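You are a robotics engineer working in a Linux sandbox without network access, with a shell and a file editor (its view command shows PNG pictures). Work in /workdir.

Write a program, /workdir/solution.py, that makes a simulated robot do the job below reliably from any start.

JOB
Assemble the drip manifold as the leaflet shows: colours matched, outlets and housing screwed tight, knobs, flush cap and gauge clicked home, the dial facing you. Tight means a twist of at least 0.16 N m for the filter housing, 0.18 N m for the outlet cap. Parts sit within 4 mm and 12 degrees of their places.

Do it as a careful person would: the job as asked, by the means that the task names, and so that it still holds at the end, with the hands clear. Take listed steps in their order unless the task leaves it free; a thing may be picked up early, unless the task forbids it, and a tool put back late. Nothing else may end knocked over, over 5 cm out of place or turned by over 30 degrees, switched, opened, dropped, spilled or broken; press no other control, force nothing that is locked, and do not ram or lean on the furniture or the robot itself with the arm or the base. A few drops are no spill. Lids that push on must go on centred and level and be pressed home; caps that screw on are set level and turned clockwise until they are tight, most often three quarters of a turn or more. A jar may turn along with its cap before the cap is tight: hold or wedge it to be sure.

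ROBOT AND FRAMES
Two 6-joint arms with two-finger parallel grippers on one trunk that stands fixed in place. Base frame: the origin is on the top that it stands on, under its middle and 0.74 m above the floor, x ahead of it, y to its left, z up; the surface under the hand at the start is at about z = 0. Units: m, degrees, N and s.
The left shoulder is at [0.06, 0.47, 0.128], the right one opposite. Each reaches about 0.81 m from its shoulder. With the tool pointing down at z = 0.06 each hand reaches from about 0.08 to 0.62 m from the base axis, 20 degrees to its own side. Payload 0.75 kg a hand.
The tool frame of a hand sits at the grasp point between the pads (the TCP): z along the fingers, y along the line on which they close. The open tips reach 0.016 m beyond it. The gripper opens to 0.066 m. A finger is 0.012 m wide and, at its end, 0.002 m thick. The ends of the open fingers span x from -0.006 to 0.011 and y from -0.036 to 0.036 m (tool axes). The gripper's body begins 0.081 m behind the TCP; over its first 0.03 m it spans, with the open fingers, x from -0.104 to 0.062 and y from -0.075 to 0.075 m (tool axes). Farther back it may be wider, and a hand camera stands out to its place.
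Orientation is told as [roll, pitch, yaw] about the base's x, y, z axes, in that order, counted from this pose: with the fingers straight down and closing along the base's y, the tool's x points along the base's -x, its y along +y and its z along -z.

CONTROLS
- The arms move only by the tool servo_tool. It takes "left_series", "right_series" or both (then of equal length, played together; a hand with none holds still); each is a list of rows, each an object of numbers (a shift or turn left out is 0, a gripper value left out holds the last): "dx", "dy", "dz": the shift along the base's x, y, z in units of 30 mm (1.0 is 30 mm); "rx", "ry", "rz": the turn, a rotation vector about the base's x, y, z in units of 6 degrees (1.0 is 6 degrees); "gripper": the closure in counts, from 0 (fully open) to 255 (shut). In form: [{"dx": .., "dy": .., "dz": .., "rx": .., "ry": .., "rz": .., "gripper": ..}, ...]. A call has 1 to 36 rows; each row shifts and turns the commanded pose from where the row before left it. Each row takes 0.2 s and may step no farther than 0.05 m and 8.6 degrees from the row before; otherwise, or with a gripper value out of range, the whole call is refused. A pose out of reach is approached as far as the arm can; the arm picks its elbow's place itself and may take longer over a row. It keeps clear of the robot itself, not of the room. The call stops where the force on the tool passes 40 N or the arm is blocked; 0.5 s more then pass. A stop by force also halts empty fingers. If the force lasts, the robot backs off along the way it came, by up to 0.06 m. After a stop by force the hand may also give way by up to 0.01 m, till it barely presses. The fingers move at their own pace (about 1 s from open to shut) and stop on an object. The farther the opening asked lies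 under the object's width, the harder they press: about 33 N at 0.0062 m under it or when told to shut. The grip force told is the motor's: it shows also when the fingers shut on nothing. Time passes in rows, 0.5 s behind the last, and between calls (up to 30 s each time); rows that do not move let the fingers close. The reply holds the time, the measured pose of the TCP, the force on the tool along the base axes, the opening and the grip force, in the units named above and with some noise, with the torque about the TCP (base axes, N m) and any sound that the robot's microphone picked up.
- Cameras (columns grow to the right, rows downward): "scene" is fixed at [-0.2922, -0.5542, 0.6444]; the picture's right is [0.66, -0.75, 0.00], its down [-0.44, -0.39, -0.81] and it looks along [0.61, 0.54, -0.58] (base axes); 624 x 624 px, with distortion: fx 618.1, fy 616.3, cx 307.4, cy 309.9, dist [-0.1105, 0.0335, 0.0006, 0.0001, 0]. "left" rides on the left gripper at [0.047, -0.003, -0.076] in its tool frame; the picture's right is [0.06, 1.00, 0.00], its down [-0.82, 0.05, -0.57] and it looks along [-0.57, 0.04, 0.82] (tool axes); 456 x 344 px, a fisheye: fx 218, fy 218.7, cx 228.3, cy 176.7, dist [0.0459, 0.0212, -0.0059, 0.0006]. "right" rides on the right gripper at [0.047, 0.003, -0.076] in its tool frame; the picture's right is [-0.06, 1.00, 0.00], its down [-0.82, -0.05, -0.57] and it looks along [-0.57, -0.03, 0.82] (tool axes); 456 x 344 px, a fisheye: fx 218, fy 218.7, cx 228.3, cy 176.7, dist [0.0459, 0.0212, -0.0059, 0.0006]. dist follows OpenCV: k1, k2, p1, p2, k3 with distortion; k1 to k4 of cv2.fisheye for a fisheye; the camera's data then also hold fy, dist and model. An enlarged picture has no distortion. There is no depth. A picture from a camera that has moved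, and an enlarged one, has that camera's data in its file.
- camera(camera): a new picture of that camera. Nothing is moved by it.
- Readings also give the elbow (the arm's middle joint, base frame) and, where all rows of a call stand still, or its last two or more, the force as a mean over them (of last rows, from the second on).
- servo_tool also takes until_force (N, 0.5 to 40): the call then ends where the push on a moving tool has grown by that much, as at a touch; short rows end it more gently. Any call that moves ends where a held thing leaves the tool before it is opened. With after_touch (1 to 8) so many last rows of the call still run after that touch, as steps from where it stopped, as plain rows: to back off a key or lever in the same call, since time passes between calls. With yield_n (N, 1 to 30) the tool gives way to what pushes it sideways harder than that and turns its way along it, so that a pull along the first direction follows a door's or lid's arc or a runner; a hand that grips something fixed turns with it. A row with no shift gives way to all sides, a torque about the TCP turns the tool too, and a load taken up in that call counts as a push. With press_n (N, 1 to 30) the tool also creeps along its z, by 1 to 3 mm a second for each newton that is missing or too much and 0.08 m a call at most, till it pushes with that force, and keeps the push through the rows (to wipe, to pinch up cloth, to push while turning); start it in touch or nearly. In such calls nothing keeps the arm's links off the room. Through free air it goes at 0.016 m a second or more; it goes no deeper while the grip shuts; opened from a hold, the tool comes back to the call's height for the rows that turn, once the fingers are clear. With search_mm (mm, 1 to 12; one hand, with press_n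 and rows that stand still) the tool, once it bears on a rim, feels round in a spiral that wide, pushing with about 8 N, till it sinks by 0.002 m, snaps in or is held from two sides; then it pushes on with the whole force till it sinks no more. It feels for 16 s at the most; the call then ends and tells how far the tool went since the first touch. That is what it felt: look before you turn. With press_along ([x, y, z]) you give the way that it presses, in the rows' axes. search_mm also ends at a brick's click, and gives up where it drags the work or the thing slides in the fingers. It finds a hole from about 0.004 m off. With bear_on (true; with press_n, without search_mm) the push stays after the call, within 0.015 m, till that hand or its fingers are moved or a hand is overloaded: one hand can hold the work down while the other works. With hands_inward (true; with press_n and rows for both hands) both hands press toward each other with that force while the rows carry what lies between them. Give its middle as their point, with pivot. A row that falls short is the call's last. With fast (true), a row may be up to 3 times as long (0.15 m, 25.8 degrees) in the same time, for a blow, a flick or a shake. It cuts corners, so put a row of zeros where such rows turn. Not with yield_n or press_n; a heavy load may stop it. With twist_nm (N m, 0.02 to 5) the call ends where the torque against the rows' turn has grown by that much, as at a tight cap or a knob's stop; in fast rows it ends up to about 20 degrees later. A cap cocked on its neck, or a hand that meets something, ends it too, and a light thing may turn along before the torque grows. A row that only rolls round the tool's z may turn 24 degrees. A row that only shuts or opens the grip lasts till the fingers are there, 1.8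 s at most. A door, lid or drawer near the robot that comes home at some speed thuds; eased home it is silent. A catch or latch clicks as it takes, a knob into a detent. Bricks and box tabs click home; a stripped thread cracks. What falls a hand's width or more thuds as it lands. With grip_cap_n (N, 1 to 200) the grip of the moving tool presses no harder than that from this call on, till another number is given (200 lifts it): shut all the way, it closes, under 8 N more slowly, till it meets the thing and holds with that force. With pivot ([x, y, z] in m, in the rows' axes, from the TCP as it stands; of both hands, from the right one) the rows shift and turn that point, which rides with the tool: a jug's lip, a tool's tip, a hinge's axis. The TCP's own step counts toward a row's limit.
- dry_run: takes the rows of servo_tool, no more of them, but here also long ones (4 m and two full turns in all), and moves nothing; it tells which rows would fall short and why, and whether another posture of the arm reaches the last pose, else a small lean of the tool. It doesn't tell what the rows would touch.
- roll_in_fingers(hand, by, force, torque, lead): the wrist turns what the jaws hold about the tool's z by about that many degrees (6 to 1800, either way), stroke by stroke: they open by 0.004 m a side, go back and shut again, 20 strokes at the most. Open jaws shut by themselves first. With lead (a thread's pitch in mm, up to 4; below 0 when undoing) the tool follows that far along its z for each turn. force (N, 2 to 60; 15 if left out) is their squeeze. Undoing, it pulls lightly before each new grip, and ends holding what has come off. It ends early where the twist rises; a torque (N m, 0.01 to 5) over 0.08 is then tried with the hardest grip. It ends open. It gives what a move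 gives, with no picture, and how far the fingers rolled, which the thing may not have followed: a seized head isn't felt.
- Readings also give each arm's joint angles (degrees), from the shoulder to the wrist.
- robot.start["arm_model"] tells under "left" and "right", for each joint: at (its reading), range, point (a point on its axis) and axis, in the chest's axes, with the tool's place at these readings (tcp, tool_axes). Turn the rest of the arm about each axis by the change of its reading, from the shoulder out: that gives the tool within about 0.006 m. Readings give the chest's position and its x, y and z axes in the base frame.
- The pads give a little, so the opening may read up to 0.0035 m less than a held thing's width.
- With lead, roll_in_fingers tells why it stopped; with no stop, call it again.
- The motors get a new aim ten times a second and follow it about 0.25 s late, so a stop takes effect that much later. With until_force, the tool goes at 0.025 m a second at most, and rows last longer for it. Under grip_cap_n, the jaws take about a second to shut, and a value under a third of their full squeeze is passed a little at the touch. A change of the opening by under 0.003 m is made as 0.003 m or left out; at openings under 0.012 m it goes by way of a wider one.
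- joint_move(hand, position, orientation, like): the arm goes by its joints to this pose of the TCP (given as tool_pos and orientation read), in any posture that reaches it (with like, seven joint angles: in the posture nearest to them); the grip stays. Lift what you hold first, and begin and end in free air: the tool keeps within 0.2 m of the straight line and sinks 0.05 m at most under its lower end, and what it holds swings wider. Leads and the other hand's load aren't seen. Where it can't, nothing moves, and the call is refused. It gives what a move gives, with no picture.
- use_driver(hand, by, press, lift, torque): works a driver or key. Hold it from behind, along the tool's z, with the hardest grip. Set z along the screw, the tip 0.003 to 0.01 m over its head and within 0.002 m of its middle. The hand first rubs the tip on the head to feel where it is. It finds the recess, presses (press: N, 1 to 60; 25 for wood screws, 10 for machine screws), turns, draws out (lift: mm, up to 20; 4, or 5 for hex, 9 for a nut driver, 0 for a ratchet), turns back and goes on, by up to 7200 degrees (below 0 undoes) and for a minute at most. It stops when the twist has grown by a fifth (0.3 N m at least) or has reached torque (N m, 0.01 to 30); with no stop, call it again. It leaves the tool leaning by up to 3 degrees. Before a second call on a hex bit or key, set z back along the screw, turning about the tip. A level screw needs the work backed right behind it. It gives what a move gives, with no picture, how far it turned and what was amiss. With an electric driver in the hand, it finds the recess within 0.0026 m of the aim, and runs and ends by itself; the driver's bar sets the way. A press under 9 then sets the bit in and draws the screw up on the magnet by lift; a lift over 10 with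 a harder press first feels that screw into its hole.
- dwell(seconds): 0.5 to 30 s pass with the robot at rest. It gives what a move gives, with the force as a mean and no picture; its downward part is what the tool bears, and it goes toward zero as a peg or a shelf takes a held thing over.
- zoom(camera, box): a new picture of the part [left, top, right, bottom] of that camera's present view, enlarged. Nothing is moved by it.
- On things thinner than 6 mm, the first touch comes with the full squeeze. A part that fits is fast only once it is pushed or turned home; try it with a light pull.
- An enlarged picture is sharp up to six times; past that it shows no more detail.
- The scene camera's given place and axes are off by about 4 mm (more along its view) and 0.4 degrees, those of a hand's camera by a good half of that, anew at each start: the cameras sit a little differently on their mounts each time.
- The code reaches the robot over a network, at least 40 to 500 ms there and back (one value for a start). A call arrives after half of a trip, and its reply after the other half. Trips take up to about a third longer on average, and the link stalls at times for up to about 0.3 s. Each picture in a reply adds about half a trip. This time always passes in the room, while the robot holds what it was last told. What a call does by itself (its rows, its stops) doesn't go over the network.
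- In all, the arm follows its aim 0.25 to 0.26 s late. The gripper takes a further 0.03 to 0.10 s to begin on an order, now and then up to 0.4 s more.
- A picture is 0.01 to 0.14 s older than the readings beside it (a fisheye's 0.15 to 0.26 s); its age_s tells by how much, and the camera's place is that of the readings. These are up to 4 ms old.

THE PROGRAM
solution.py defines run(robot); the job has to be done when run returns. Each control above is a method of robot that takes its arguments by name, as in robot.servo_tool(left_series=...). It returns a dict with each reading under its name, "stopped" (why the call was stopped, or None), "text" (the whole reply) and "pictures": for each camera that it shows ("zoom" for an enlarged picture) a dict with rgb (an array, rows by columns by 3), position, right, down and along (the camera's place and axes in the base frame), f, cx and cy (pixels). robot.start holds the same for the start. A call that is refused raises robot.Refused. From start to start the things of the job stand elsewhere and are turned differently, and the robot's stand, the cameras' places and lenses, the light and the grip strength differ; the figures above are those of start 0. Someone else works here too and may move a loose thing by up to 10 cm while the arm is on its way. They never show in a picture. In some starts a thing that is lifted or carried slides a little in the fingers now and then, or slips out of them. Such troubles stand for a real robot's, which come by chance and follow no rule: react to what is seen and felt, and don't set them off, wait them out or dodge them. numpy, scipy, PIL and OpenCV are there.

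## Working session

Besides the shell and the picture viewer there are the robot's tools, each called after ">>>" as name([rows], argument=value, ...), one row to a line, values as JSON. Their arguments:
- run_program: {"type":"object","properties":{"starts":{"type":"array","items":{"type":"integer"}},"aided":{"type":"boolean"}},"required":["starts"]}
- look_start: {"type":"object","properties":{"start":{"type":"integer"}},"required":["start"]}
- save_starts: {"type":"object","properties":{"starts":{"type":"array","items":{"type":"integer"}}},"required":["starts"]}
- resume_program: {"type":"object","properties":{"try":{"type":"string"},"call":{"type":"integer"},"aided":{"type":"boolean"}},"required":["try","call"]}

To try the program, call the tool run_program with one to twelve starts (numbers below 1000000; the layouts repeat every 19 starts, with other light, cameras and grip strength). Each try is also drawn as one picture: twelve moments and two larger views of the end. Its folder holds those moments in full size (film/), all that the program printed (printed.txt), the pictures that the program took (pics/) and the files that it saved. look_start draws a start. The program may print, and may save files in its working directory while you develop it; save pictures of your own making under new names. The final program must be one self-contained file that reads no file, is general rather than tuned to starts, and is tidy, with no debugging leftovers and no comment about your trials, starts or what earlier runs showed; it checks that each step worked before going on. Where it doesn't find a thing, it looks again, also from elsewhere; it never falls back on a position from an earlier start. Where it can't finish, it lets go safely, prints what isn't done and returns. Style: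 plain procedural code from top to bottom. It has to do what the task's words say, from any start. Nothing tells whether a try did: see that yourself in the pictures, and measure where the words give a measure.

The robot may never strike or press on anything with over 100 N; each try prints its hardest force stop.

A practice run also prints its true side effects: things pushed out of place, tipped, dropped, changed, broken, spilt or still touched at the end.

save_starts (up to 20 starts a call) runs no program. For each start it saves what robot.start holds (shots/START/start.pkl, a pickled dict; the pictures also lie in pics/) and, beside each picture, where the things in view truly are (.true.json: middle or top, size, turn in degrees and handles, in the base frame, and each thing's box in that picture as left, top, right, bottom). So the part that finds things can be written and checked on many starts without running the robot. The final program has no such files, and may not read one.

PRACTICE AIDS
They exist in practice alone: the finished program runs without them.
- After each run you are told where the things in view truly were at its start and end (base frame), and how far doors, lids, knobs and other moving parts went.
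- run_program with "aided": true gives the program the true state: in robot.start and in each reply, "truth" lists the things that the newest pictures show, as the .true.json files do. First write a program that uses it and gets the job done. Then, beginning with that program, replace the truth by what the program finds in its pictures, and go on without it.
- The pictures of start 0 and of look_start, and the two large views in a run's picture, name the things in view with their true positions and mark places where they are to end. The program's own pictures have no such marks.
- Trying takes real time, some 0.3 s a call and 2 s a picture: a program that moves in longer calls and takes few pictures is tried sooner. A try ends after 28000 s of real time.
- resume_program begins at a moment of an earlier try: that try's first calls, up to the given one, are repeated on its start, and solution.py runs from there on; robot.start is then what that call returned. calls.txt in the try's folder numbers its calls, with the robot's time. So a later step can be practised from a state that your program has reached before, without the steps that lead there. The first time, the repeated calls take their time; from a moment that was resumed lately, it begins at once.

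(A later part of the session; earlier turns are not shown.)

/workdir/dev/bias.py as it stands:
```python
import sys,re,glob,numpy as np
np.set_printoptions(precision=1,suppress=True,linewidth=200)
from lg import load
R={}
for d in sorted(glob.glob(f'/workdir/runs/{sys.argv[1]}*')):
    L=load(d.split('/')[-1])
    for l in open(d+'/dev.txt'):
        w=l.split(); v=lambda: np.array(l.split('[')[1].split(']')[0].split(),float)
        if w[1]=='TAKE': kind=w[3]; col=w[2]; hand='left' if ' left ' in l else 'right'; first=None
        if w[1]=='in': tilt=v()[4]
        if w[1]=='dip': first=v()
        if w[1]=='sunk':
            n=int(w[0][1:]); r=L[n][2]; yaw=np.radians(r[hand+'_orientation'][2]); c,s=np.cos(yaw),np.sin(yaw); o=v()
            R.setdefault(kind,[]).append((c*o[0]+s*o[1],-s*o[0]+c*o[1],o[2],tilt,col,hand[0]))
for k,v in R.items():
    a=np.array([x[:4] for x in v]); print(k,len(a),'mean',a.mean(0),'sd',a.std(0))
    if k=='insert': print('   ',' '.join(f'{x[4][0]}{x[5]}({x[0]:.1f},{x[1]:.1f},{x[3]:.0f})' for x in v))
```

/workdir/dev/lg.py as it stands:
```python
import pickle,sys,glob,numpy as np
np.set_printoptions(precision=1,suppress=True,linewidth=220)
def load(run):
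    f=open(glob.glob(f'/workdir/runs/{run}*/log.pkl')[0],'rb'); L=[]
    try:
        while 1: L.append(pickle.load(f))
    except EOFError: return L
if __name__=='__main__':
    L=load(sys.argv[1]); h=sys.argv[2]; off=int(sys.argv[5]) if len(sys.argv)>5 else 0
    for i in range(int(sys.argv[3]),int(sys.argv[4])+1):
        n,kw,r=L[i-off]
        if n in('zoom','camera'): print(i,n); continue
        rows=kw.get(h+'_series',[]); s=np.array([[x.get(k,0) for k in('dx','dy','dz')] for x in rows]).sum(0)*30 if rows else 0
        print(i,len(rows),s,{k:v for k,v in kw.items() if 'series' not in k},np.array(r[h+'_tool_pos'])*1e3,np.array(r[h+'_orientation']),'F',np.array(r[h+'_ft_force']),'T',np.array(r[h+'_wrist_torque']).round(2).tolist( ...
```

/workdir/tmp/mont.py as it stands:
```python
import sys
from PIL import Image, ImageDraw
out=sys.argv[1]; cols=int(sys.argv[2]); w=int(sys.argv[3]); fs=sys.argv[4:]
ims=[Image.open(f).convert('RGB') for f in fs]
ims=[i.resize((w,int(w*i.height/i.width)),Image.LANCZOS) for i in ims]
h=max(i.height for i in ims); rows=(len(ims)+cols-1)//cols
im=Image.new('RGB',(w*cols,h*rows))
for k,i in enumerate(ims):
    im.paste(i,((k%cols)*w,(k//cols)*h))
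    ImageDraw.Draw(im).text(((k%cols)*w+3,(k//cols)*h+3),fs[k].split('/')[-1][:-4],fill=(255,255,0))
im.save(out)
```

View /workdir/tmp/a.png

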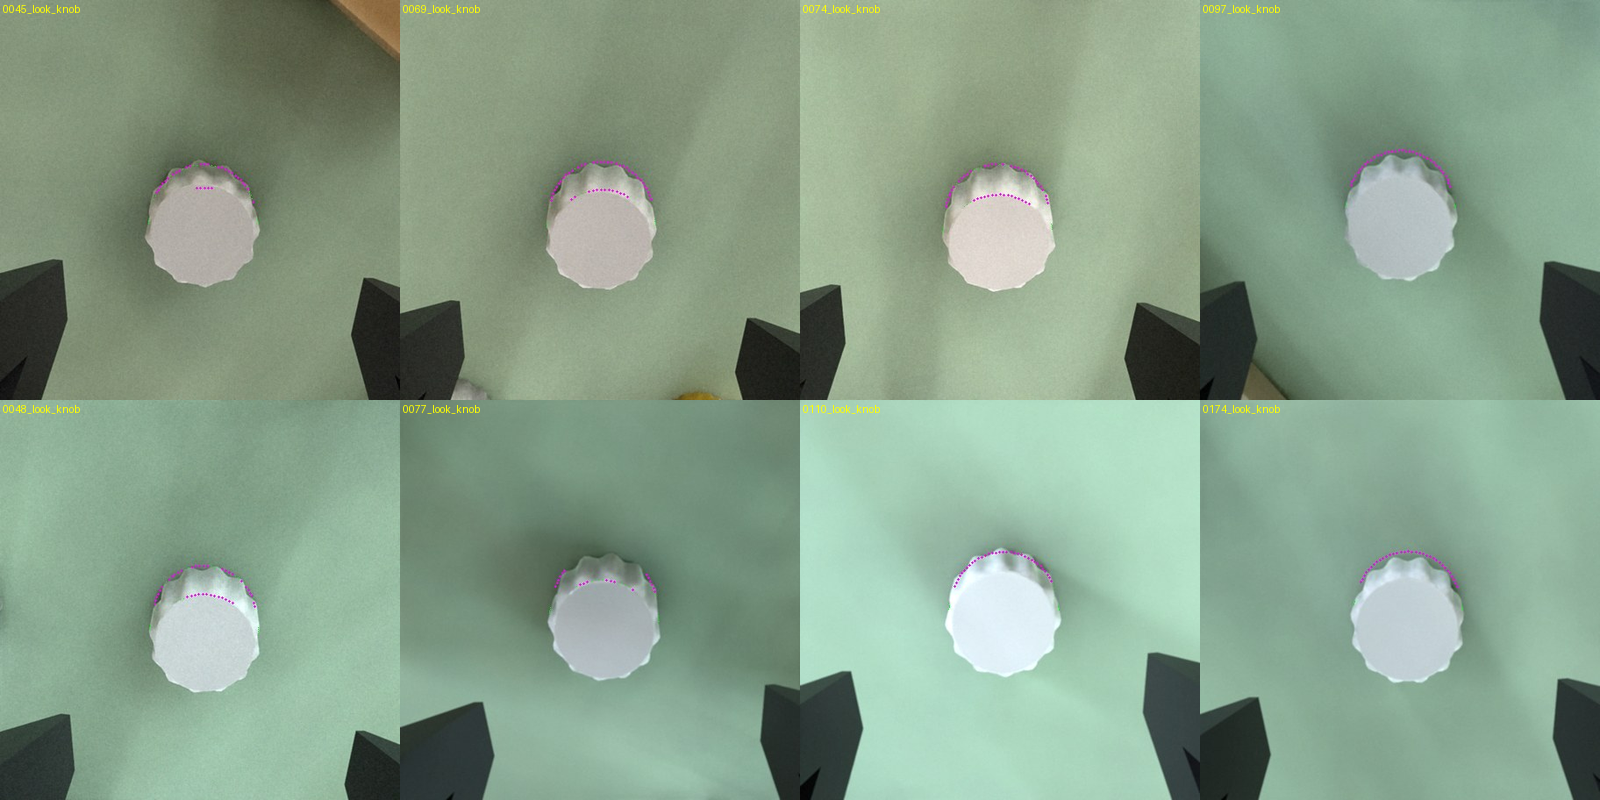

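```bash
cd /workdir; grep -A16 "^def part_shape" runs/032_start4/solution.py; cat dev/t22.py | head -40; python - <<'E'
import glob,re,collections,numpy as np
for run in ('032','033'):
  R=collections.defaultdict(list); H=collections.defaultdict(list)
  for d in sorted(glob.glob(f'/workdir/runs/{run}*')):
    for l in open(d+'/dev.txt'):
        w=l.split()
        if w[1]=='TAKE': kind=w[3]; n=0
        if w[1]=='look' and float(w[2])>0: R[kind,n>0].append(float(w[2])); n+=1
        if w[1]=='in' and w[2]=='hand': H[kind].append(float(w[-2]))
  print(run)
  for k in sorted(R): print(' look',k,len(R[k]),np.percentile(R[k],(0,10,50,90)).round(2))
  for k in sorted(H): print(' hand',k,len(H[k]),np.percentile(H[k],(0,10,50,90)).round(2))
E
cd dev; python bias.py 033
```

```text
def part_shape(kind, colour=None):
    """A part as it stands in the manifold, with the origin at its lower end."""
    tint = COLOURS.get(colour)
    if kind == 'knob':
        return [rod(WHITE, 12.4, 0, 14, 'tbs'), rod(WHITE, 11.7, 14, 15, 't')]
    if kind == 'insert':
        return [rod(tint, 7.7, 0, 16, 'bs'), rod(tint, 12.5, 16, 25, 'tbs')]
    if kind == 'cap':
        return [rod(BLACK, 18, 0, 23, 'tbs'), rod(BLACK, 3.5, 23, 42, 'ts')]
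    if kind == 'screen':
        return [rod(WHITE, 12.6, 0, 7.5, 'tbs'), rod(GREY, 12.3, 7.5, 50.5, 's'), rod(WHITE, 12.6, 50.5, 58, 'tbs'),
                rod(BLACK, 8.5, 58, 58.05, 't')]
    if kind == 'housing':
        return [rod(BLACK, 26.7, 0, 17, 'tbs'), rod(CLEAR, 22.5, 17, 59.5, 'ts'), rod(CLEAR, 4, 59.5, 68, 'ts')]
    if kind == 'flush cap':
        return [rod(BRASS, 11, 0, 15, 'tbs')]
    if kind == 'gauge':
from off import *
import solution, random
SH={'knob':(lambda p,c:[rod(WHITE,p[0],0,5,'b'),rod(WHITE,p[3],5,13,'s'),rod(WHITE,p[2],13,p[1],'t')],[12.8,15,11.8,12.4]),
'insert':(lambda p,c:[rod(c,p[0],0,p[1],'bs'),rod(c,p[2],p[1],p[3],'tbs'),rod(BLACK,p[4],p[3],p[3]+.05,'t')],[7.7,16,12.5,25,2]),
'cap':(lambda p,c:[rod(BLACK,p[0],p[4],p[1],'tbs'),rod(BLACK,p[2],p[1],p[3],'ts')],[18,23,3.5,42,0]),
'screen':(lambda p,c:[rod(WHITE,p[0],0,p[1],'tbs'),rod(GREY,p[2],p[1],p[3],'s'),rod(WHITE,p[0],p[3],p[4],'tbs'),rod(BLACK,p[5],p[4],p[4]+.05,'t')],[12.6,7.5,12.3,50.5,58,8.5]),
'housing':(lambda p,c:[rod(BLACK,p[0],0,p[1],'tbs'),rod(CLEAR,p[2],p[1],p[3],'ts'),rod(CLEAR,p[4],p[3],p[5],'ts')],[26.7,18,23,59.5,4.9,69.5]),
'flush_cap':(lambda p,c:[rod(BRASS,p[0],0,5,'b'),rod(BRASS,p[3],5,13,'s'),rod(BRASS,p[2],13,p[1],'t')],[11,15,11,11])}
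SEAT={'knob':46.7,'insert':62.5,'cap':68,'screen':58,'housing':62.4,'flush_cap':121}
for kind in sys.argv[1:]:
    make,p=SH[kind]; p=np.array(p,float); C=[]; random.seed(0)
    for tag,n in (('look',8),('check',8),('hand',8)):
        fs=sorted(glob.glob(f'/workdir/runs/032_*/cases/*_{tag}_{kind}.pkl')); random.shuffle(fs); k=0
        for f in fs:
            job,arm,pic,kw=case(f); t=arm.held or job.things[kw['i']]; pose=pose_of(job,t); back=backdrop_for(job,t)
            if tag=='check': pose=shifted(z=SEAT[kind]*MM-pose[2,3])@pose; d=spread((.3,.3,.3),.05)
            elif tag=='hand':
                t.pose=moved_to(inv(arm.grasp),t.pose[:3,3]); pose=pose_of(job,t); d=spread((2,1,2),.3)
            elif t.base: continue
            else: pose=resting(t.shape,pose); d=spread((3,3,.7),(.2,.2,.01 if is_on_end(t) else 5),inv(pose)@shifted(*middle_of(job,t)))
            fit=find_shape(pic,t.shape,pose,back,d)
            if fit.match>.35: C.append((pic,pose,[s for s in back if norm(s.frame[:2,3]-pose[:2,3])<.09 or abs(s.frame).max()>.1 and s.frame[2,3]<.035],d,fit.pose,COLOURS.get(t.colour))); k+=1
            if k==n: break
    def score(p):
        tot=0
        for pic,pose,back,d,g,c in C:
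            sh=make(p,c); fit=fit_shape(pic,sh,pose,back,d,(5,3),g); e=visible_edges(pic,sh,fit.pose,back,3)
            if len(e.points)<10: continue
            o,cl=seek_edges(pic,pixels_of(pic,carry(fit.pose,e.points)),e,5)
            tot+=(cl/(1+(o/1.3)**2)).sum()/(cl.sum()+5)-.003*fit.twist@inv(d)@fit.twist
        return tot/len(C)
    best=score(p); print(kind,len(C),p,round(best,3),flush=True)
    for st in (1,.5,.25):
        for i in range(len(p)):
            for sg in (1,-1):
                while True:
                    q=p.copy(); q[i]+=sg*st*(.6 if p[i]<13 and p[i]>0 else 1); v=score(q)
                    if v<=best+.001: break
                    p,best=q,v
    print('   ->',p,round(best,3),flush=True)
032
 look ('cap', False) 17 [0.58 0.61 0.66 0.71]
 look ('cap', True) 21 [0.55 0.56 0.63 0.67]
 look ('flush', False) 3 [0.71 0.72 0.77 0.79]
 look ('flush', True) 5 [0.66 0.68 0.72 0.77]
 look ('gauge', False) 6 [0.81 0.87 0.94 0.96]
 look ('gauge', True) 7 [0.8  0.81 0.95 0.96]
 look ('housing', False) 10 [0.02 0.54 0.68 0.78]
 look ('housing', True) 13 [0.5  0.52 0.61 0.76]
 look ('insert', False) 20 [0.59 0.65 0.7  0.75]
 look ('insert', True) 28 [0.57 0.62 0.67 0.75]
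 look ('knob', False) 16 [0.28 0.29 0.34 0.42]
 look ('knob', True) 26 [0.13 0.36 0.42 0.56]
 look ('marker', False) 17 [0.23 0.34 0.71 0.85]
 look ('marker', True) 31 [0.11 0.66 0.79 0.86]
 look ('screen', False) 4 [0.81 0.81 0.82 0.85]
 look ('screen', True) 4 [0.79 0.8  0.83 0.84]
 hand cap 35 [0.47 0.57 0.66 0.78]
 hand flush 6 [0.82 0.82 0.95 0.96]
 hand gauge 8 [0.   0.05 0.66 0.93]
 hand housing 28 [0.19 0.57 0.63 0.83]
 hand insert 47 [0.53 0.72 0.77 1.  ]
 hand knob 32 [0.4  0.46 0.56 0.7 ]
 hand marker 18 [0.69 0.83 0.87 0.98]
 hand screen 8 [0.73 0.74 0.84 0.85]
033
 look ('cap', False) 47 [0.06 0.55 0.64 0.71]
 look ('cap', True) 80 [0.52 0.59 0.64 0.74]
 look ('flush', False) 4 [0.58 0.6  0.68 0.71]
 look ('flush', True) 5 [0.64 0.64 0.69 0.77]
 look ('gauge', False) 8 [0.86 0.89 0.91 0.97]
 look ('gauge', True) 10 [0.68 0.82 0.94 0.99]
 look ('housing', False) 9 [0.67 0.71 0.88 0.92]
 look ('housing', True) 11 [0.63 0.72 0.78 0.87]
 look ('insert', False) 37 [0.56 0.67 0.73 0.77]
 look ('insert', True) 46 [0.64 0.67 0.75 0.8 ]
 look ('knob', False) 112 [0.14 0.18 0.22 0.36]
 look ('knob', True) 61 [0.2  0.36 0.44 0.61]
 look ('marker', False) 18 [0.33 0.37 0.66 0.8 ]
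 look ('marker', True) 29 [0.3  0.32 0.65 0.78]
 look ('screen', False) 6 [0.79 0.8  0.84 0.85]
 look ('screen', True) 8 [0.81 0.82 0.84 0.87]
 hand cap 62 [0.5  0.52 0.73 0.81]
 hand flush 8 [0.71 0.72 0.9  0.94]
 hand gauge 18 [0.08 0.26 0.7  0.93]
 hand housing 22 [0.28 0.58 0.72 0.82]
 hand insert 78 [0.5  0.6  0.69 0.81]
 hand knob 78 [0.22 0.53 0.69 0.8 ]
 hand marker 33 [0.3  0.5  0.91 0.95]
 hand screen 12 [0.68 0.71 0.8  0.83]
knob 46 mean [-0.1 -0.2  0.9 -0.1] sd [0.9 0.9 1.1 0.1]
insert 32 mean [-0.5 -0.2  1.4 -0.2] sd [0.6 0.7 1.3 0.3]
    gl(0.4,1.3,-0) or(-0.8,-0.3,0) br(-0.3,-0.6,-0) rr(-1.6,-0.5,-1) gl(0.1,1.0,-0) ol(-0.7,1.0,0) br(-1.1,-0.2,-0) rr(-1.4,-0.6,-0) gl(0.6,0.9,-0) ol(-0.5,1.0,0) br(-0.0,-0.8,0) rr(-0.0,-0.0,-0) gl(-0.8,0.5,-0) or(0.3,0.0,-0) br(-0.7,-0.7,-1) rr(-2.2,-0.6,-0) gl(-1.0,0.7,0) or(-0.6,-0.9,-0) br(-0.6,-0.6,-0) rr(-0.9,-1.0,-0) gl(0.5,0.6,-0) ol(-0.9,0.1,-0) br(-0.1,-1.1,-0) rr(-0.2,-0.9,-1) gr(-0.2,-0.2,0) or(-0.3,-0.6,-1) br(0.0,-0.7,0) rr(-0.4,-0.5,-0) gl(-0.1,0.4,-0) or(0.1,-1.2,-0) br(-0.1,-0.6,-0) rr(-1.1,-1.2,-0)
cap 29 mean [ 0.2 -0.2  5.4 -0.3] sd [0.8 0.9 0.8 0.3]
screen 6 mean [-1.1  1.1  0.9  0.1] sd [0.8 0.5 0.7 0.3]
housing 4 mean [-0.8  0.3  6.  -0.2] sd [0.8 0.4 0.1 0.3]
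flush 4 mean [ 1.1  1.1  1.4 -0.2] sd [0.7 0.3 1.  0.1]
gauge 10 mean [0.4 0.9 3.4 0.1] sd [1.5 3.8 2.2 1.1]
marker 17 mean [-1.2  2.4  4.7 -0.7] sd [1.3 1.4 2.4 0.7]
```

```bash
cd /workdir; for s in 27 28; do echo == $s; awk '/STEP 12/{f=1} f' runs/033_start$s/dev.txt | grep -v things | cut -c1-260 | head -48; done
```

```text
== 27
#544 CHECKPOINT STEP 12 screen t 2220 cpu 47
#544 TAKE None screen left [ 0.22  0.16 -0.  ] cost 0.04 tilts 0.00 0.00 room 12.00 t 1064.00
#548 look 0.82 miss [  4.12   1.93 -59.82] [-0.66 -0.29  0.07]
#550 look 0.86 miss [-1.31 -3.93  1.64] [0.08 0.16 0.13]
#552 look 0.84 miss [ 0.7  -0.81  0.23] [-0.06 -0.05 -0.07]
#553 shut t 1078.80 F [ 0.39 -2.52  8.48] T [0.3  0.29 0.02] open 23.90 33.10
#555 in hand [-1.13  1.01 -1.06  0.15  0.37  0.07] match 0.83 130
#557 board left match 0.87 313 surprise 1.33 move [ 1.2  -0.98 -0.08] [-0.03 -0.01  0.01]
#557 CHECKPOINT over screen t 2254 cpu 48
#559 board left match 0.84 207 surprise 2.07 move [0.53 0.73 0.2 ] [ 0.04 -0.06 -0.13]
#559 in hand [-1.11  0.95 -1.05  0.13  0.4   0.07] match 0.80 132
#559 line up [0.41 0.32 5.29]
#560 dip [ 0.22  1.4  14.23] aim 13.49 t 1088.20 F [-1.2 -1.1  5.2] T [0.17 0.16 0.02] open 23.90 32.90
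#561 dip [-0.18  1.18  7.39] aim 9.49 t 1089.20 F [-1.5  1.1  2.6] T [ 0.12  0.13 -0.02] open 23.90 33.30
#562 dip [-0.48  1.35  1.35] aim 3.49 t 1090.40 F [ 1.2 -1.9  5.8] T [0.15 0.21 0.01] open 23.90 32.70
#563 sunk [-0.5   1.15  0.45] t 1091.30 F [-6.6  6.   6.8] T [-0.21 -0.25 -0.04] open 23.90 32.90
#566 board left match 0.50 160 surprise 0.77 move [ 0.86 -0.18  0.24] [ 0.01  0.01 -0.18]
#566 check 0.20 31 [-0.14 -1.16  6.27  3.12 -0.31 -0.  ]
#568 board left match 0.61 218 surprise 0.90 move [-0.31  0.12  0.3 ] [-0.    0.    0.07]
#568 check 0.16 20 [-0.29 -0.13 -5.82  0.37 -0.85 -0.  ]
#568 TROUBLE the screen is not home
#568 CHECKPOINT trouble t 2281 cpu 48
#570 TAKE None screen left [0.38 0.18 0.06] cost 0.02 tilts 0.00 0.00 room 12.00 t 1097.30
#572 board left match 0.75 308 surprise 0.81 move [-0.3  -0.44  0.11] [-0.05  0.04  0.01]
#573 board left match 0.64 196 surprise 1.86 move [0.1  0.51 0.18] [ 0.   -0.04  0.05]
#573 look 0.00 miss [ -0.04   0.86 -55.53] [-0.78 -0.8  -0.02]
#575 board left match 0.52 156 surprise 0.85 move [0.27 0.   0.01] [-0.02 -0.05  0.08]
#575 look 0.00 miss [-1.01 -2.37  0.73] [-0.13 -0.29 -0.01]
#577 board left match 0.51 151 surprise 0.98 move [ 0.07  0.23 -0.  ] [-0.   -0.03  0.03]
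#577 look 0.00 miss [-0.66 -0.03 -0.54] [ 0.36 -0.   -0.28]
#578 shut t 1106.00 F [ 1.67 -1.71  4.8 ] T [0.25 0.14 0.02] open 0.00 24.10
#578 TROUBLE the fingers did not get hold of the screen
#578 CHECKPOINT trouble t 2296 cpu 49
#580 TAKE None screen left [0.38 0.18 0.06] cost 0.02 tilts 0.00 0.00 room 12.00 t 1109.00
#582 board left match 0.74 312 surprise 1.30 move [-0.4  -0.62  0.04] [-0.06  0.07 -0.02]
#583 board left match 0.65 199 surprise 1.76 move [0.26 0.41 0.14] [ 0.01 -0.05  0.02]
#583 look 0.00 miss [  0.99  -1.09 -58.08] [-0.26 -0.09 -0.08]
#585 board left match 0.47 138 surprise 0.76 move [0.22 0.2  0.04] [-0.01 -0.02  0.06]
#585 look 0.00 miss [1.43 2.   0.11] [0.03 0.13 0.51]
#586 shut t 1115.00 F [-4.56  3.45  0.85] T [-0.21 -0.25  0.02] open 0.00 25.70
#586 TROUBLE the fingers did not get hold of the screen
#586 CHECKPOINT trouble t 2309 cpu 49
#590 board left match 0.74 353 surprise 0.63 move [-0.63 -0.09  0.05] [-0.01  0.04 -0.03]
#592 board left match 0.90 178 surprise 1.04 move [-0.74  0.23 -0.24] [0.02 0.07 0.03]
#592 gone cap [ 0.25 -0.16 -0.  ]
#594 board left match 0.84 459 surprise 0.58 move [-0.2  -0.22 -0.15] [0.03 0.03 0.02]
#596 board left match 0.83 253 surprise 0.57 move [-0.25 -0.05 -0.27] [-0.    0.04 -0.01]
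#598 board left match 0.00 0 surprise 0.00 move [0. 0. 0.] [0. 0. 0.]
== 28
#703 CHECKPOINT STEP 12 screen t 2569 cpu 67
#703 TAKE None screen left [ 0.26  0.04 -0.  ] cost 0.07 tilts 0.00 0.00 room 12.00 t 1237.00
#707 look 0.83 miss [  4.26  -2.79 -55.36] [-0.21 -0.09 -0.02]
#709 look 0.83 miss [-3.45 -0.1  -4.47] [ 0.19 -0.04  0.08]
#711 look 0.81 miss [-0.84  1.08  0.68] [-0.02 -0.22 -0.29]
#712 shut t 1251.70 F [ 0.63 -1.78  5.49] T [-0.07  0.09 -0.04] open 23.90 33.60
#714 in hand [ 1.54  0.52 -1.51  0.    0.02  0.08] match 0.83 128
#716 board left match 0.85 297 surprise 0.57 move [-0.27  0.35  0.01] [-0.01 -0.    0.08]
#716 CHECKPOINT over screen t 2602 cpu 68
#718 board left match 0.89 201 surprise 1.69 move [ 0.65  0.01 -0.3 ] [-0.01 -0.07 -0.17]
#718 in hand [ 1.78  0.46 -2.18  0.03 -0.07  0.08] match 0.73 120
#718 line up [-2.17  1.35  7.51]
#719 line up [ 0.3  -0.88  4.07]
#720 dip [-0.68  0.09 14.84] aim 13.20 t 1264.60 F [-10.4   7.    2.7] T [0.13 0.06 0.03] open 23.90 33.40
#721 dip [-0.62  0.03  8.1 ] aim 9.20 t 1265.50 F [-8.4  6.  -0.4] T [ 0.04 -0.07  0.03] open 23.90 33.20
#722 dip [-0.65 -0.03  3.48] aim 3.20 t 1266.70 F [-2.1  1.1  3.9] T [0.12 0.05 0.02] open 23.90 32.90
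#723 sunk [-1.25  0.01  0.66] t 1267.70 F [-9.3  8.2  1.6] T [-0.19 -0.4   0.05] open 23.90 32.70
#726 board left match 0.52 163 surprise 0.43 move [ 0.35 -0.22  0.04] [-0.   -0.01 -0.15]
#726 check 0.19 28 [-0.11  0.48  6.3  -1.45 -0.3  -0.  ]
#728 board left match 0.55 192 surprise 1.03 move [-0.17  0.38  0.31] [ 0.02 -0.    0.06]
#728 check 0.18 25 [-0.11  0.17  8.36 -0.51 -0.34 -0.  ]
#728 TROUBLE the screen is not home
#728 CHECKPOINT trouble t 2639 cpu 69
#730 TAKE None screen left [0.44 0.13 0.06] cost 0.04 tilts 0.00 0.00 room 12.00 t 1274.00
#732 board left match 0.71 297 surprise 0.66 move [ 0.07 -0.33 -0.19] [-0.01  0.02  0.04]
#733 board left match 0.59 174 surprise 1.59 move [0.28 0.38 0.09] [-0.   -0.04  0.  ]
#733 look 0.00 miss [  2.72   0.13 -56.65] [-0.4  -0.3   0.17]
#735 board left match 0.45 134 surprise 0.60 move [ 0.04 -0.07 -0.27] [-0.   -0.03  0.02]
#735 look 0.00 miss [-1.21 -0.92 -2.16] [ 0.24  0.2  -0.24]
#736 shut t 1280.40 F [-2.85  1.88  2.48] T [-0.02  0.13  0.04] open 0.00 25.30
#736 TROUBLE the fingers did not get hold of the screen
#736 CHECKPOINT trouble t 2655 cpu 69
#738 TAKE None screen left [0.44 0.13 0.06] cost 0.04 tilts 0.00 0.00 room 12.00 t 1283.30
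#740 board left match 0.69 283 surprise 0.93 move [-0.13 -0.23 -0.49] [0.04 0.03 0.01]
#741 board left match 0.56 167 surprise 1.54 move [0.25 0.38 0.11] [-0.01 -0.04  0.01]
#741 look 0.00 miss [  1.38   0.23 -56.86] [-0.36 -0.09  0.08]
#743 board left match 0.39 113 surprise 0.71 move [ 0.21 -0.13 -0.22] [-0.01 -0.03  0.03]
#743 look 0.00 miss [ 0.02 -1.25 -2.19] [-0.04  0.21  0.08]
#744 shut t 1289.60 F [ 0.16 -0.72  4.3 ] T [ 0.    0.18 -0.02] open 0.00 23.60
#744 TROUBLE the fingers did not get hold of the screen
#744 CHECKPOINT trouble t 2673 cpu 69
#748 board left match 0.83 346 surprise 0.64 move [ 0.22 -0.36  0.37] [-0.07  0.01  0.01]
#750 board left match 0.84 292 surprise 0.46 move [ 0.19 -0.25 -0.09] [-0.   -0.    0.04]
#752 board left match 0.79 202 surprise 0.51 move [ 0.23  0.23 -0.09] [0.02 0.01 0.05]
#754 board left match 0.66 82 surprise 0.33 move [-0.2   0.1  -0.18] [ 0.01  0.03 -0.01]
#756 board left match 0.69 55 surprise 0.34 move [ 0.    0.19 -0.28] [ 0.04 -0.01 -0.01]
#758 board left match 0.87 318 surprise 0.90 move [-0.38 -0.59 -0.19] [-0.04  0.06 -0.06]
#760 board left match 0.88 212 surprise 0.43 move [-0.16  0.17 -0.24] [ 0.03  0.03 -0.01]
```

```bash
cd /workdir; python tmp/mont.py tmp/a.png 4 400 runs/033_start27/ov/0559_hand_screen.jpg runs/033_start27/ov/056[68]_check_screen.jpg runs/033_start27/ov/0573_look_screen.jpg runs/033_start28/ov/0718_hand_screen.jpg runs/033_start28/ov/072[68]_check_screen.jpg runs/033_start28/ov/0733_look_screen.jpg; python dev/lg.py 033_start27 left 562 568 | cut -c1-330;  python dev/lg.py 033_start28 left 722 727 | cut -c1-330
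```

```text
562 3 [-0.1  0.1 -7.3] {} [378.8 188.3 115.4] [2.5 1.8 3.1] F [ 1.2 -1.9  5.8] T [0.15, 0.21, 0.01] 0.0239  
563 2 [-0.2  0.1 -4.9] {} [378.7 187.9 114.5] [2.7 1.7 3. ] F [-6.6  6.   6.8] T [-0.21, -0.25, -0.04] 0.0239  
564 1 [ 3.1 -2.7 13. ] {} [379.4 187.2 115.2] [2.6 1.7 3. ] F [-8.7  5.5 -3.9] T [-0.05, -0.14, -0.04] 0.0239  
565 1 [0 0 0] {'grip_cap_n': 200} [380.1 187.7 115.5] [2.8 1.5 3. ] F [-4.5  5.  -1.2] T [0.02, 0.16, 0.02] 0.0371  
566 zoom
567 5 [-3.3  2.5 69.6] {} [379.1 188.2 173.7] [3.1 1.9 3.1] F [-0.3 -0.2 -7.6] T [-0.1, -0.27, 0.06] 0.0371  
568 zoom
722 3 [-0.  0. -6.] {} [442.9 133.9 119.2] [-2.   4.5 -0.8] F [-2.1  1.1  3.9] T [0.12, 0.05, 0.02] 0.0239  
723 2 [-0.1  0.1 -5. ] {} [442.6 133.7 116.4] [-1.8  4.8 -0.8] F [-9.3  8.2  1.6] T [-0.19, -0.4, 0.05] 0.0239  
724 1 [ 2.6 -0.2 11.1] {} [443.1 134.1 117.5] [-1.8  4.8 -0.8] F [-8.2  6.  -2.9] T [-0.14, 0.04, 0.05] 0.0239  
725 1 [0 0 0] {'grip_cap_n': 200} [443.6 134.3 117.6] [-1.6  4.7 -0.8] F [-6.1  2.9 -2.6] T [-0.04, 0.08, 0.04] 0.037  
726 zoom
727 5 [-1.5  1.5 56.4] {} [442.8 136.8 174.9] [-1.6  4.8 -1.4] F [-18.3  14.1  -9.8] T [-0.12, -0.29, 0.08] 0.037  
```

View /workdir/tmp/a.png

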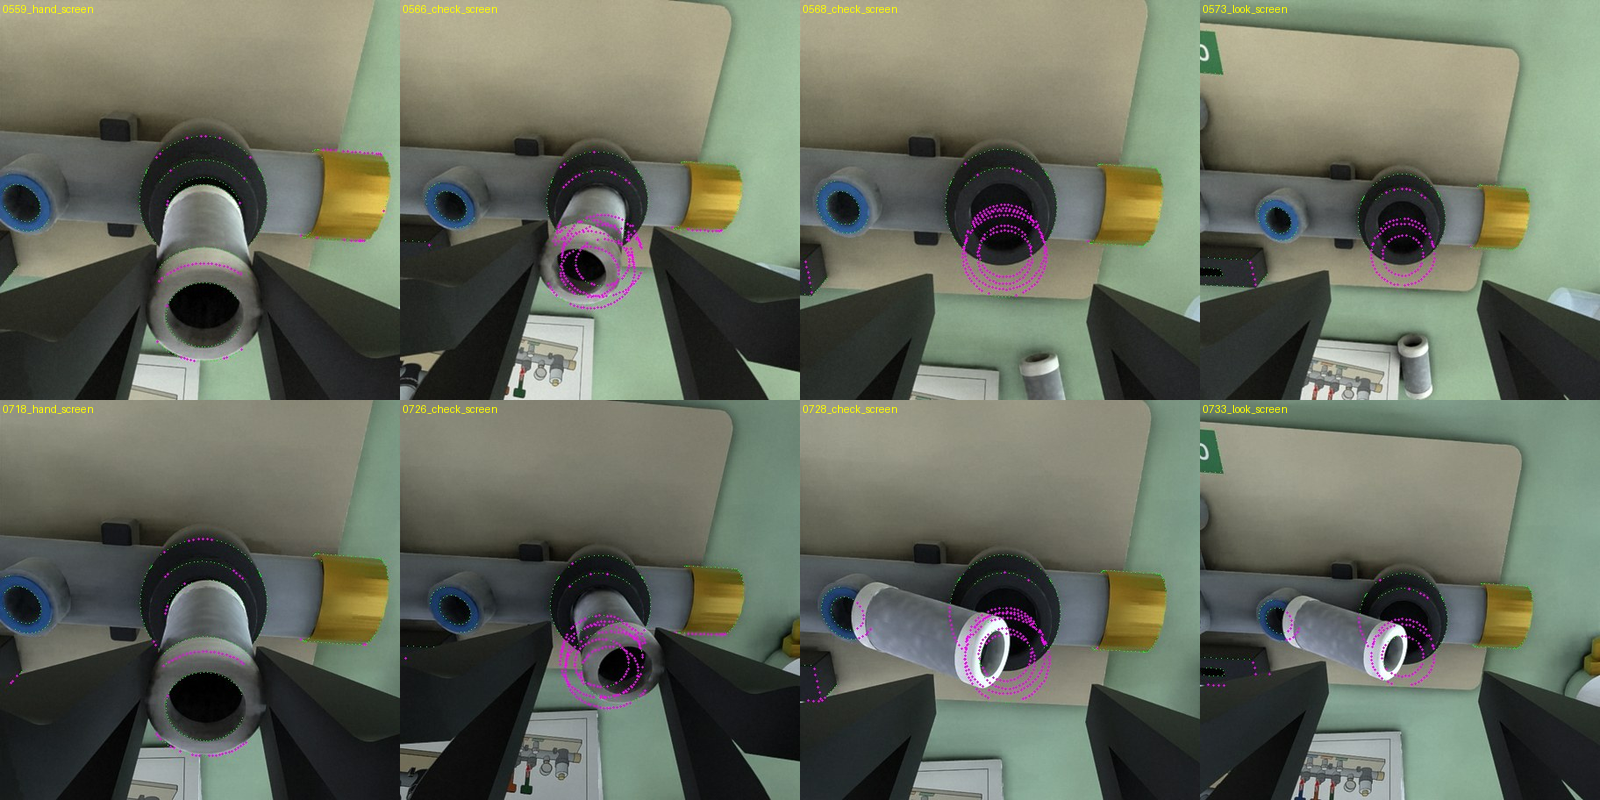

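```bash
cd /workdir; for d in runs/03[23]_start*; do echo == $d; awk '/STEP 12/{f=1} /STEP 13/{f=0} f' $d/dev.txt | grep  " shut \| sunk \| check \|TAKE\|scribbled" | head -7 | cut -c1-200; done; python tmp/mont.py tmp/a.png 4 400 $(for d in runs/032_start* runs/033_start{22,29,31,32}; do ls $d/ov/*check_screen.jpg | head -1; done)
```

```text
== runs/032_start0
#537 TAKE None screen left [ 0.23  0.16 -0.  ] cost 0.01 tilts 0.00 0.00 room 12.00 t 1160.90
#544 shut t 1177.20 F [ 0.11 -0.46  6.37] T [0.38 0.2  0.04] open 24.80 32.90
#556 sunk [-0.96  0.8   2.35] t 1198.20 F [-9.8  8.6  4. ] T [-0.35 -0.39  0.06] open 24.80 33.20
#559 check 0.77 123 [-0.02 -0.03  2.02  0.1   0.19 -0.  ]
== runs/032_start1
#532 TAKE None screen left [0.19 0.26 0.  ] cost 0.09 tilts 0.00 0.00 room 12.00 t 1059.60
#539 shut t 1071.30 F [ 1.16 -0.71  7.5 ] T [0.14 0.33 0.03] open 24.60 33.30
#551 sunk [-1.19  0.93  2.03] t 1089.30 F [-7.7  6.5  5.1] T [-0.07 -0.05  0.02] open 24.60 33.00
#554 check 0.79 120 [-0.11  0.    2.15  0.02 -0.01 -0.  ]
== runs/032_start2
#592 TAKE None screen left [ 0.31 -0.07  0.  ] cost 0.62 tilts 7.50 7.50 room 12.00 t 1299.70
#599 shut t 1315.60 F [ 2.42 -6.09  6.44] T [0.36 0.23 0.04] open 24.60 33.00
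#610 sunk [-1.86  1.05  1.82] t 1333.20 F [-8.7  8.5  1.9] T [-0.4  -0.23 -0.08] open 24.60 32.50
#613 check 0.75 142 [-0.27  0.09  1.41 -0.45 -0.54  0.  ]
== runs/032_start4
#536 TAKE None screen left [0.47 0.35 0.  ] cost 0.03 tilts 0.00 0.00 room 12.00 t 1001.20
#543 shut t 1011.80 F [ 2.76 -1.45  6.15] T [ 0.17  0.21 -0.05] open 24.30 32.50
#554 sunk [-1.34  0.45  2.61] t 1027.10 F [-6.6  4.3  2.8] T [-0.33 -0.32  0.05] open 24.20 33.40
#557 check 0.77 114 [-0.19  0.07  1.53 -0.19 -0.39  0.  ]
== runs/033_start22
#585 TAKE None screen left [ 0.2   0.23 -0.  ] cost 0.02 tilts 0.00 0.00 room 12.00 t 1336.30
#592 shut t 1350.90 F [ 0.42 -0.41  4.9 ] T [0.   0.06 0.06] open 23.70 33.00
#602 sunk [-1.03  1.11  0.21] t 1368.10 F [-1.7  2.1  6.8] T [-0.16 -0.09  0.  ] open 23.50 33.20
#605 check 0.84 122 [ 0.03  0.05 -0.29 -0.12  0.12 -0.  ]
== runs/033_start24
== runs/033_start25
== runs/033_start26
== runs/033_start27
#544 TAKE None screen left [ 0.22  0.16 -0.  ] cost 0.04 tilts 0.00 0.00 room 12.00 t 1064.00
#553 shut t 1078.80 F [ 0.39 -2.52  8.48] T [0.3  0.29 0.02] open 23.90 33.10
#563 sunk [-0.5   1.15  0.45] t 1091.30 F [-6.6  6.   6.8] T [-0.21 -0.25 -0.04] open 23.90 32.90
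#566 check 0.20 31 [-0.14 -1.16  6.27  3.12 -0.31 -0.  ]
#568 check 0.16 20 [-0.29 -0.13 -5.82  0.37 -0.85 -0.  ]
#570 TAKE None screen left [0.38 0.18 0.06] cost 0.02 tilts 0.00 0.00 room 12.00 t 1097.30
#578 shut t 1106.00 F [ 1.67 -1.71  4.8 ] T [0.25 0.14 0.02] open 0.00 24.10
== runs/033_start28
#703 TAKE None screen left [ 0.26  0.04 -0.  ] cost 0.07 tilts 0.00 0.00 room 12.00 t 1237.00
#712 shut t 1251.70 F [ 0.63 -1.78  5.49] T [-0.07  0.09 -0.04] open 23.90 33.60
#723 sunk [-1.25  0.01  0.66] t 1267.70 F [-9.3  8.2  1.6] T [-0.19 -0.4   0.05] open 23.90 32.70
#726 check 0.19 28 [-0.11  0.48  6.3  -1.45 -0.3  -0.  ]
#728 check 0.18 25 [-0.11  0.17  8.36 -0.51 -0.34 -0.  ]
#730 TAKE None screen left [0.44 0.13 0.06] cost 0.04 tilts 0.00 0.00 room 12.00 t 1274.00
#736 shut t 1280.40 F [-2.85  1.88  2.48] T [-0.02  0.13  0.04] open 0.00 25.30
== runs/033_start29
#629 TAKE None screen left [ 0.2  -0.01 -0.  ] cost 0.02 tilts 0.00 0.00 room 12.00 t 1336.00
#636 shut t 1350.30 F [-0.63 -0.66  6.56] T [-0.02 -0.11  0.  ] open 23.60 32.90
#646 scribbled [-2.19  1.38  5.64] t 1372.70 F [-4.7  3.1 -1.3] T [-0.13 -0.18 -0.02] open 23.60 33.50
#647 sunk [-2.49  1.59  0.4 ] t 1374.10 F [-14.6  12.8  -0.6] T [-0.32 -0.31 -0.05] open 23.60 32.90
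#650 check 0.80 132 [-0.05  0.04 -0.15 -0.1   0.12  0.  ]
== runs/033_start30
== runs/033_start31
#543 TAKE None screen left [0.51 0.23 0.  ] cost 0.58 tilts 7.50 7.50 room 12.00 t 1005.90
#550 shut t 1019.30 F [ 1.89 -1.71  5.47] T [0.   0.25 0.03] open 24.00 29.50
#562 sunk [0.11 1.07 1.7 ] t 1036.00 F [-14.5  16.    2. ] T [-0.36 -0.32 -0.02] open 24.00 29.10
#565 check 0.83 146 [ 0.02 -0.   -0.13 -0.05  0.18  0.  ]
== runs/033_start32
#642 TAKE None screen left [ 0.18  0.21 -0.  ] cost 0.07 tilts 0.00 0.00 room 12.00 t 1255.30
#649 shut t 1267.70 F [-0.39 -0.22  6.21] T [-0.04 -0.06  0.03] open 23.70 33.20
#659 scribbled [-1.11  1.28  6.73] t 1290.50 F [-0.1  0.4  1.8] T [0.   0.26 0.03] open 23.70 32.80
#660 sunk [-1.2   1.59  2.2 ] t 1291.80 F [-6.5  4.8  1.3] T [0.09 0.14 0.04] open 23.70 32.90
#663 check 0.81 137 [ 0.05  0.08 -0.45 -0.01  0.25  0.  ]
```

View /workdir/tmp/a.png

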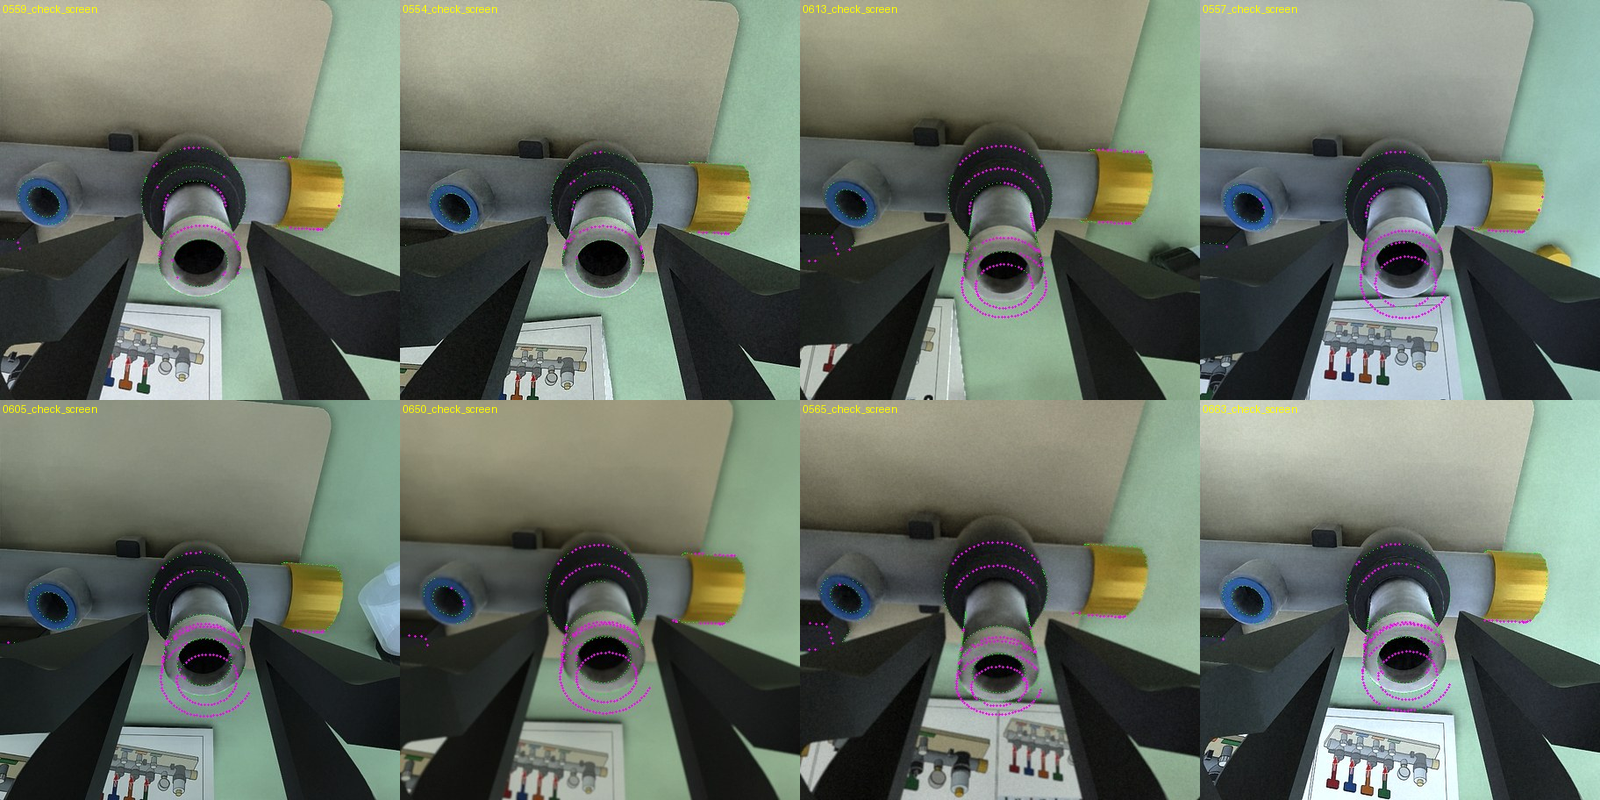

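```bash
cd /workdir; grep -A4 "^GRIPS" runs/032_start4/solution.py; grep -A4 "^GRIPS" solution.py; grep -A12 "^def shut_on" runs/032_start4/solution.py;  grep -A8 "^def loosen" runs/032_start4/solution.py; for d in runs/03[23]_start*; do awk '/TAKE/{k=$4} / shut /{printf "%s:%s ", k, $(NF-1)}' $d/dev.txt | cut -c1-420; echo; done
```

```text
GRIPS = {'knob': ([(24.8, 3.5)], [(24.8, 8)]), 'insert': ([(25, 18)], [(25, 20.5)]), 'cap': ([(36, 7)], [(36, 12)]),
         'screen': ([(25.2, 42)], [(25.2, 40)]), 'housing': ([(45, 33)], [(45, 35)]),
         'flush cap': ([(22, 3.5)], [(22, 8)]), 'gauge': ([(20.4, 38)], [(44, 45), (11.6, 5.5)]),
         'marker': ([(4, 79)], [(44, 85)])}
SPINS = [turned(z=spin * DEG) for spin in range(0, 360, 15)]
GRIPS = {'knob': ([(25.8, 3.5)], [(25.8, 8)]), 'insert': ([(25, 18)], [(25, 20.5)]), 'cap': ([(36, 7)], [(36, 12)]),
         'screen': ([(26, 42)], [(26, 40)]), 'housing': ([(46.2, 33)], [(46.2, 35)]),
         'flush cap': ([(22, 3.5)], [(22, 8)]), 'gauge': ([(20.4, 38)], [(44, 45), (20, 12.5)]),
         'marker': ([(4, 79)], [(44, 85)])}
SPINS = [turned(z=spin * DEG) for spin in range(0, 360, 15)]
def shut_on(job, arm, thing, frame):
    """Shuts the fingers on a thing that stands at this pose."""
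    width = set_grip(job, arm, 0)
    DEV.state(job, arm, 'shut')  #D
    if not max(arm.width - 0.005, 0.0005) < width < arm.width + 0.003:
        raise Trouble('the fingers did not get hold of the %s' % thing.kind)
    pose = inv(tool_pose(job, arm)) @ frame
    thing.pose = shifted(y=-carry(pose, arm.grasp[:3, 3])[1]) @ pose
    thing.arm, thing.base, arm.held = arm, None, thing


def grip(job, plan):
    """Grips a thing as planned, after a close look at it."""
def loosen(job, arm, base, pose):
    """Opens the fingers round the held thing, which then rests in a base, or on the table, at this pose."""
    thing = arm.held
    relax(job, arm)
    thing.arm, thing.base, thing.pose, arm.held = None, base, pose, None
    set_grip(job, arm, arm.width + 0.011)


def withdraw(job, arm):
knob:24.10 knob:24.40 knob:25.00 knob:24.30 insert:23.20 insert:23.40 insert:23.40 insert:23.20 insert:23.60 cap:33.80 cap:34.80 cap:34.00 cap:34.20 cap:34.80 cap:34.20 cap:34.50 cap:34.90 cap:34.00 cap:34.20 cap:34.50 cap:34.90 cap:33.90 cap:34.30 cap:34.00 cap:34.70 cap:34.80 cap:33.80 cap:34.80 cap:34.50 cap:33.80 cap:33.80 cap:34.70 cap:34.70 cap:34.00 cap:34.80 cap:34.70 screen:24.80 housing:45.00 housing:44.50 

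knob:24.80 knob:24.60 knob:24.60 knob:24.60 insert:23.50 insert:23.50 insert:23.50 insert:23.50 insert:23.20 insert:23.50 cap:34.00 cap:34.00 cap:34.80 cap:34.80 cap:34.00 cap:33.80 cap:34.60 cap:34.60 cap:33.80 cap:34.00 cap:34.00 cap:34.30 cap:34.00 cap:34.00 cap:33.80 cap:34.80 cap:34.60 cap:33.80 cap:34.80 cap:34.60 cap:34.30 cap:34.80 cap:34.80 cap:33.80 cap:34.60 cap:34.80 screen:24.60 housing:44.80 housing:44.

knob:25.00 knob:24.40 knob:24.80 knob:24.70 insert:23.30 insert:23.40 insert:23.50 insert:23.40 insert:23.50 cap:33.80 cap:34.60 cap:33.80 cap:34.80 cap:34.60 cap:33.80 cap:34.70 cap:33.80 cap:34.80 cap:33.80 cap:34.40 cap:34.80 cap:33.80 cap:33.80 cap:34.40 cap:34.40 cap:33.80 cap:33.80 cap:33.80 cap:33.80 cap:33.80 cap:33.80 cap:33.80 cap:33.80 cap:33.80 cap:34.00 cap:33.80 cap:34.10 cap:33.80 cap:34.80 cap:33.80 c

knob:24.70 knob:24.80 knob:24.70 knob:24.80 insert:23.50 insert:23.50 insert:23.40 insert:23.40 cap:34.20 cap:34.20 cap:34.80 cap:33.80 cap:34.50 cap:34.50 cap:33.90 cap:34.50 cap:34.30 cap:34.80 cap:33.80 cap:34.70 cap:34.20 cap:34.80 cap:34.10 cap:34.50 cap:34.70 cap:33.80 cap:34.20 cap:34.30 cap:34.20 cap:34.50 cap:34.80 cap:34.20 cap:34.70 cap:34.70 cap:33.80 cap:34.10 cap:34.10 cap:33.90 cap:33.90 cap:33.90 scre

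knob:25.00 knob:24.80 knob:24.80 knob:24.10 insert:23.30 insert:23.30 insert:23.30 insert:23.30 insert:23.50 cap:34.40 cap:34.00 cap:34.00 cap:34.00 cap:34.00 cap:34.00 cap:34.00 cap:33.80 cap:33.80 cap:33.80 cap:34.70 cap:34.70 cap:34.20 cap:34.00 cap:34.00 cap:34.00 cap:34.00 cap:34.00 cap:34.70 cap:34.00 cap:33.80 cap:34.70 cap:34.70 cap:34.00 cap:34.90 cap:34.20 cap:34.70 cap:33.80 cap:34.00 cap:34.00 cap:33.80 c

knob:24.80 knob:25.20 

knob:23.80 knob:24.70 knob:24.00 knob:24.70 knob:24.00 knob:24.00 knob:22.30 knob:23.50 knob:24.70 knob:6.70 knob:24.70 knob:24.20 knob:24.70 knob:24.20 insert:23.50 insert:23.50 insert:23.50 insert:23.50 insert:23.30 cap:34.10 cap:33.80 cap:34.30 cap:34.60 cap:34.30 cap:33.80 cap:34.30 cap:34.30 cap:33.80 cap:34.80 cap:34.60 cap:33.80 cap:35.00 cap:34.10 cap:34.30 cap:34.60 cap:34.60 cap:34.80 cap:34.80 cap:34.80 ca

knob:24.70 knob:24.70 knob:25.00 

knob:24.80 knob:24.80 knob:24.10 knob:24.50 insert:23.40 insert:23.40 insert:23.40 insert:23.40 insert:23.40 cap:34.70 cap:34.00 cap:34.70 cap:34.60 cap:34.00 cap:34.70 cap:34.70 cap:34.40 cap:34.20 cap:34.90 cap:33.80 cap:34.00 cap:34.70 cap:34.20 cap:34.40 cap:34.70 cap:34.60 cap:34.70 cap:34.70 cap:34.70 cap:34.20 cap:34.00 cap:34.60 cap:34.70 cap:34.70 cap:34.40 cap:34.70 screen:23.90 screen:0.00 screen:0.00 

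knob:24.50 knob:24.90 knob:24.70 knob:24.70 insert:23.40 insert:23.40 insert:23.40 insert:23.40 insert:23.60 cap:34.80 cap:33.80 cap:34.40 cap:34.80 cap:34.20 cap:34.40 cap:34.00 cap:33.80 cap:34.80 cap:33.60 cap:34.80 cap:34.00 cap:33.80 cap:33.80 cap:33.80 cap:33.80 cap:33.80 cap:33.80 cap:33.80 cap:33.80 cap:33.80 cap:34.00 cap:33.80 cap:34.80 cap:33.80 cap:34.80 cap:34.60 cap:34.40 cap:33.80 cap:33.80 cap:33.80 c

knob:24.50 knob:24.50 knob:24.30 knob:24.30 insert:23.60 insert:23.40 insert:23.40 insert:23.40 cap:34.20 cap:34.80 cap:34.60 cap:33.80 cap:34.20 cap:34.00 cap:34.40 cap:34.40 cap:33.80 cap:34.40 cap:34.60 cap:34.80 cap:34.00 cap:34.00 cap:34.80 cap:33.80 cap:34.60 cap:34.40 cap:33.80 cap:34.80 cap:34.60 cap:33.80 cap:35.00 cap:34.80 cap:33.80 cap:34.60 cap:35.00 cap:33.80 cap:34.00 cap:34.60 cap:34.40 cap:34.80 cap:

knob:24.90 knob:0.00 knob:24.90 knob:24.90 knob:24.90 insert:23.50 insert:23.50 insert:23.50 insert:23.50 insert:23.50 cap:35.00 cap:33.90 cap:34.40 cap:34.70 cap:33.90 cap:34.70 cap:34.20 cap:0.00 cap:0.00 cap:0.00 cap:0.00 cap:0.00 cap:0.00 cap:0.00 cap:0.00 cap:0.00 cap:0.00 cap:0.00 cap:0.00 

knob:24.40 knob:24.80 knob:24.30 knob:24.60 insert:23.40 insert:23.40 insert:23.50 insert:23.50 cap:34.30 cap:34.40 cap:34.90 cap:34.70 cap:33.90 cap:34.70 cap:34.80 cap:33.90 cap:34.30 cap:34.80 cap:34.70 cap:34.20 cap:34.20 cap:34.20 cap:34.30 cap:34.90 cap:34.80 cap:34.90 cap:34.00 cap:34.80 cap:34.00 cap:34.40 cap:33.90 cap:34.70 cap:34.90 cap:33.90 screen:24.00 housing:44.90 housing:44.50 housing:44.30 housing:4

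knob:24.30 knob:24.30 knob:24.60 knob:24.30 insert:23.40 insert:23.40 insert:23.40 insert:23.40 cap:33.90 cap:33.90 cap:33.90 cap:34.20 cap:33.90 cap:34.20 cap:34.20 cap:34.20 cap:34.50 cap:34.20 cap:33.90 cap:34.20 cap:34.80 cap:33.90 cap:34.50 cap:34.80 cap:34.20 cap:33.90 cap:34.80 cap:34.20 cap:33.90 cap:34.20 cap:34.80 cap:33.90 cap:34.80 cap:33.90 cap:34.50 cap:34.80 cap:33.90 cap:34.80 cap:33.90 cap:34.80 cap:
```

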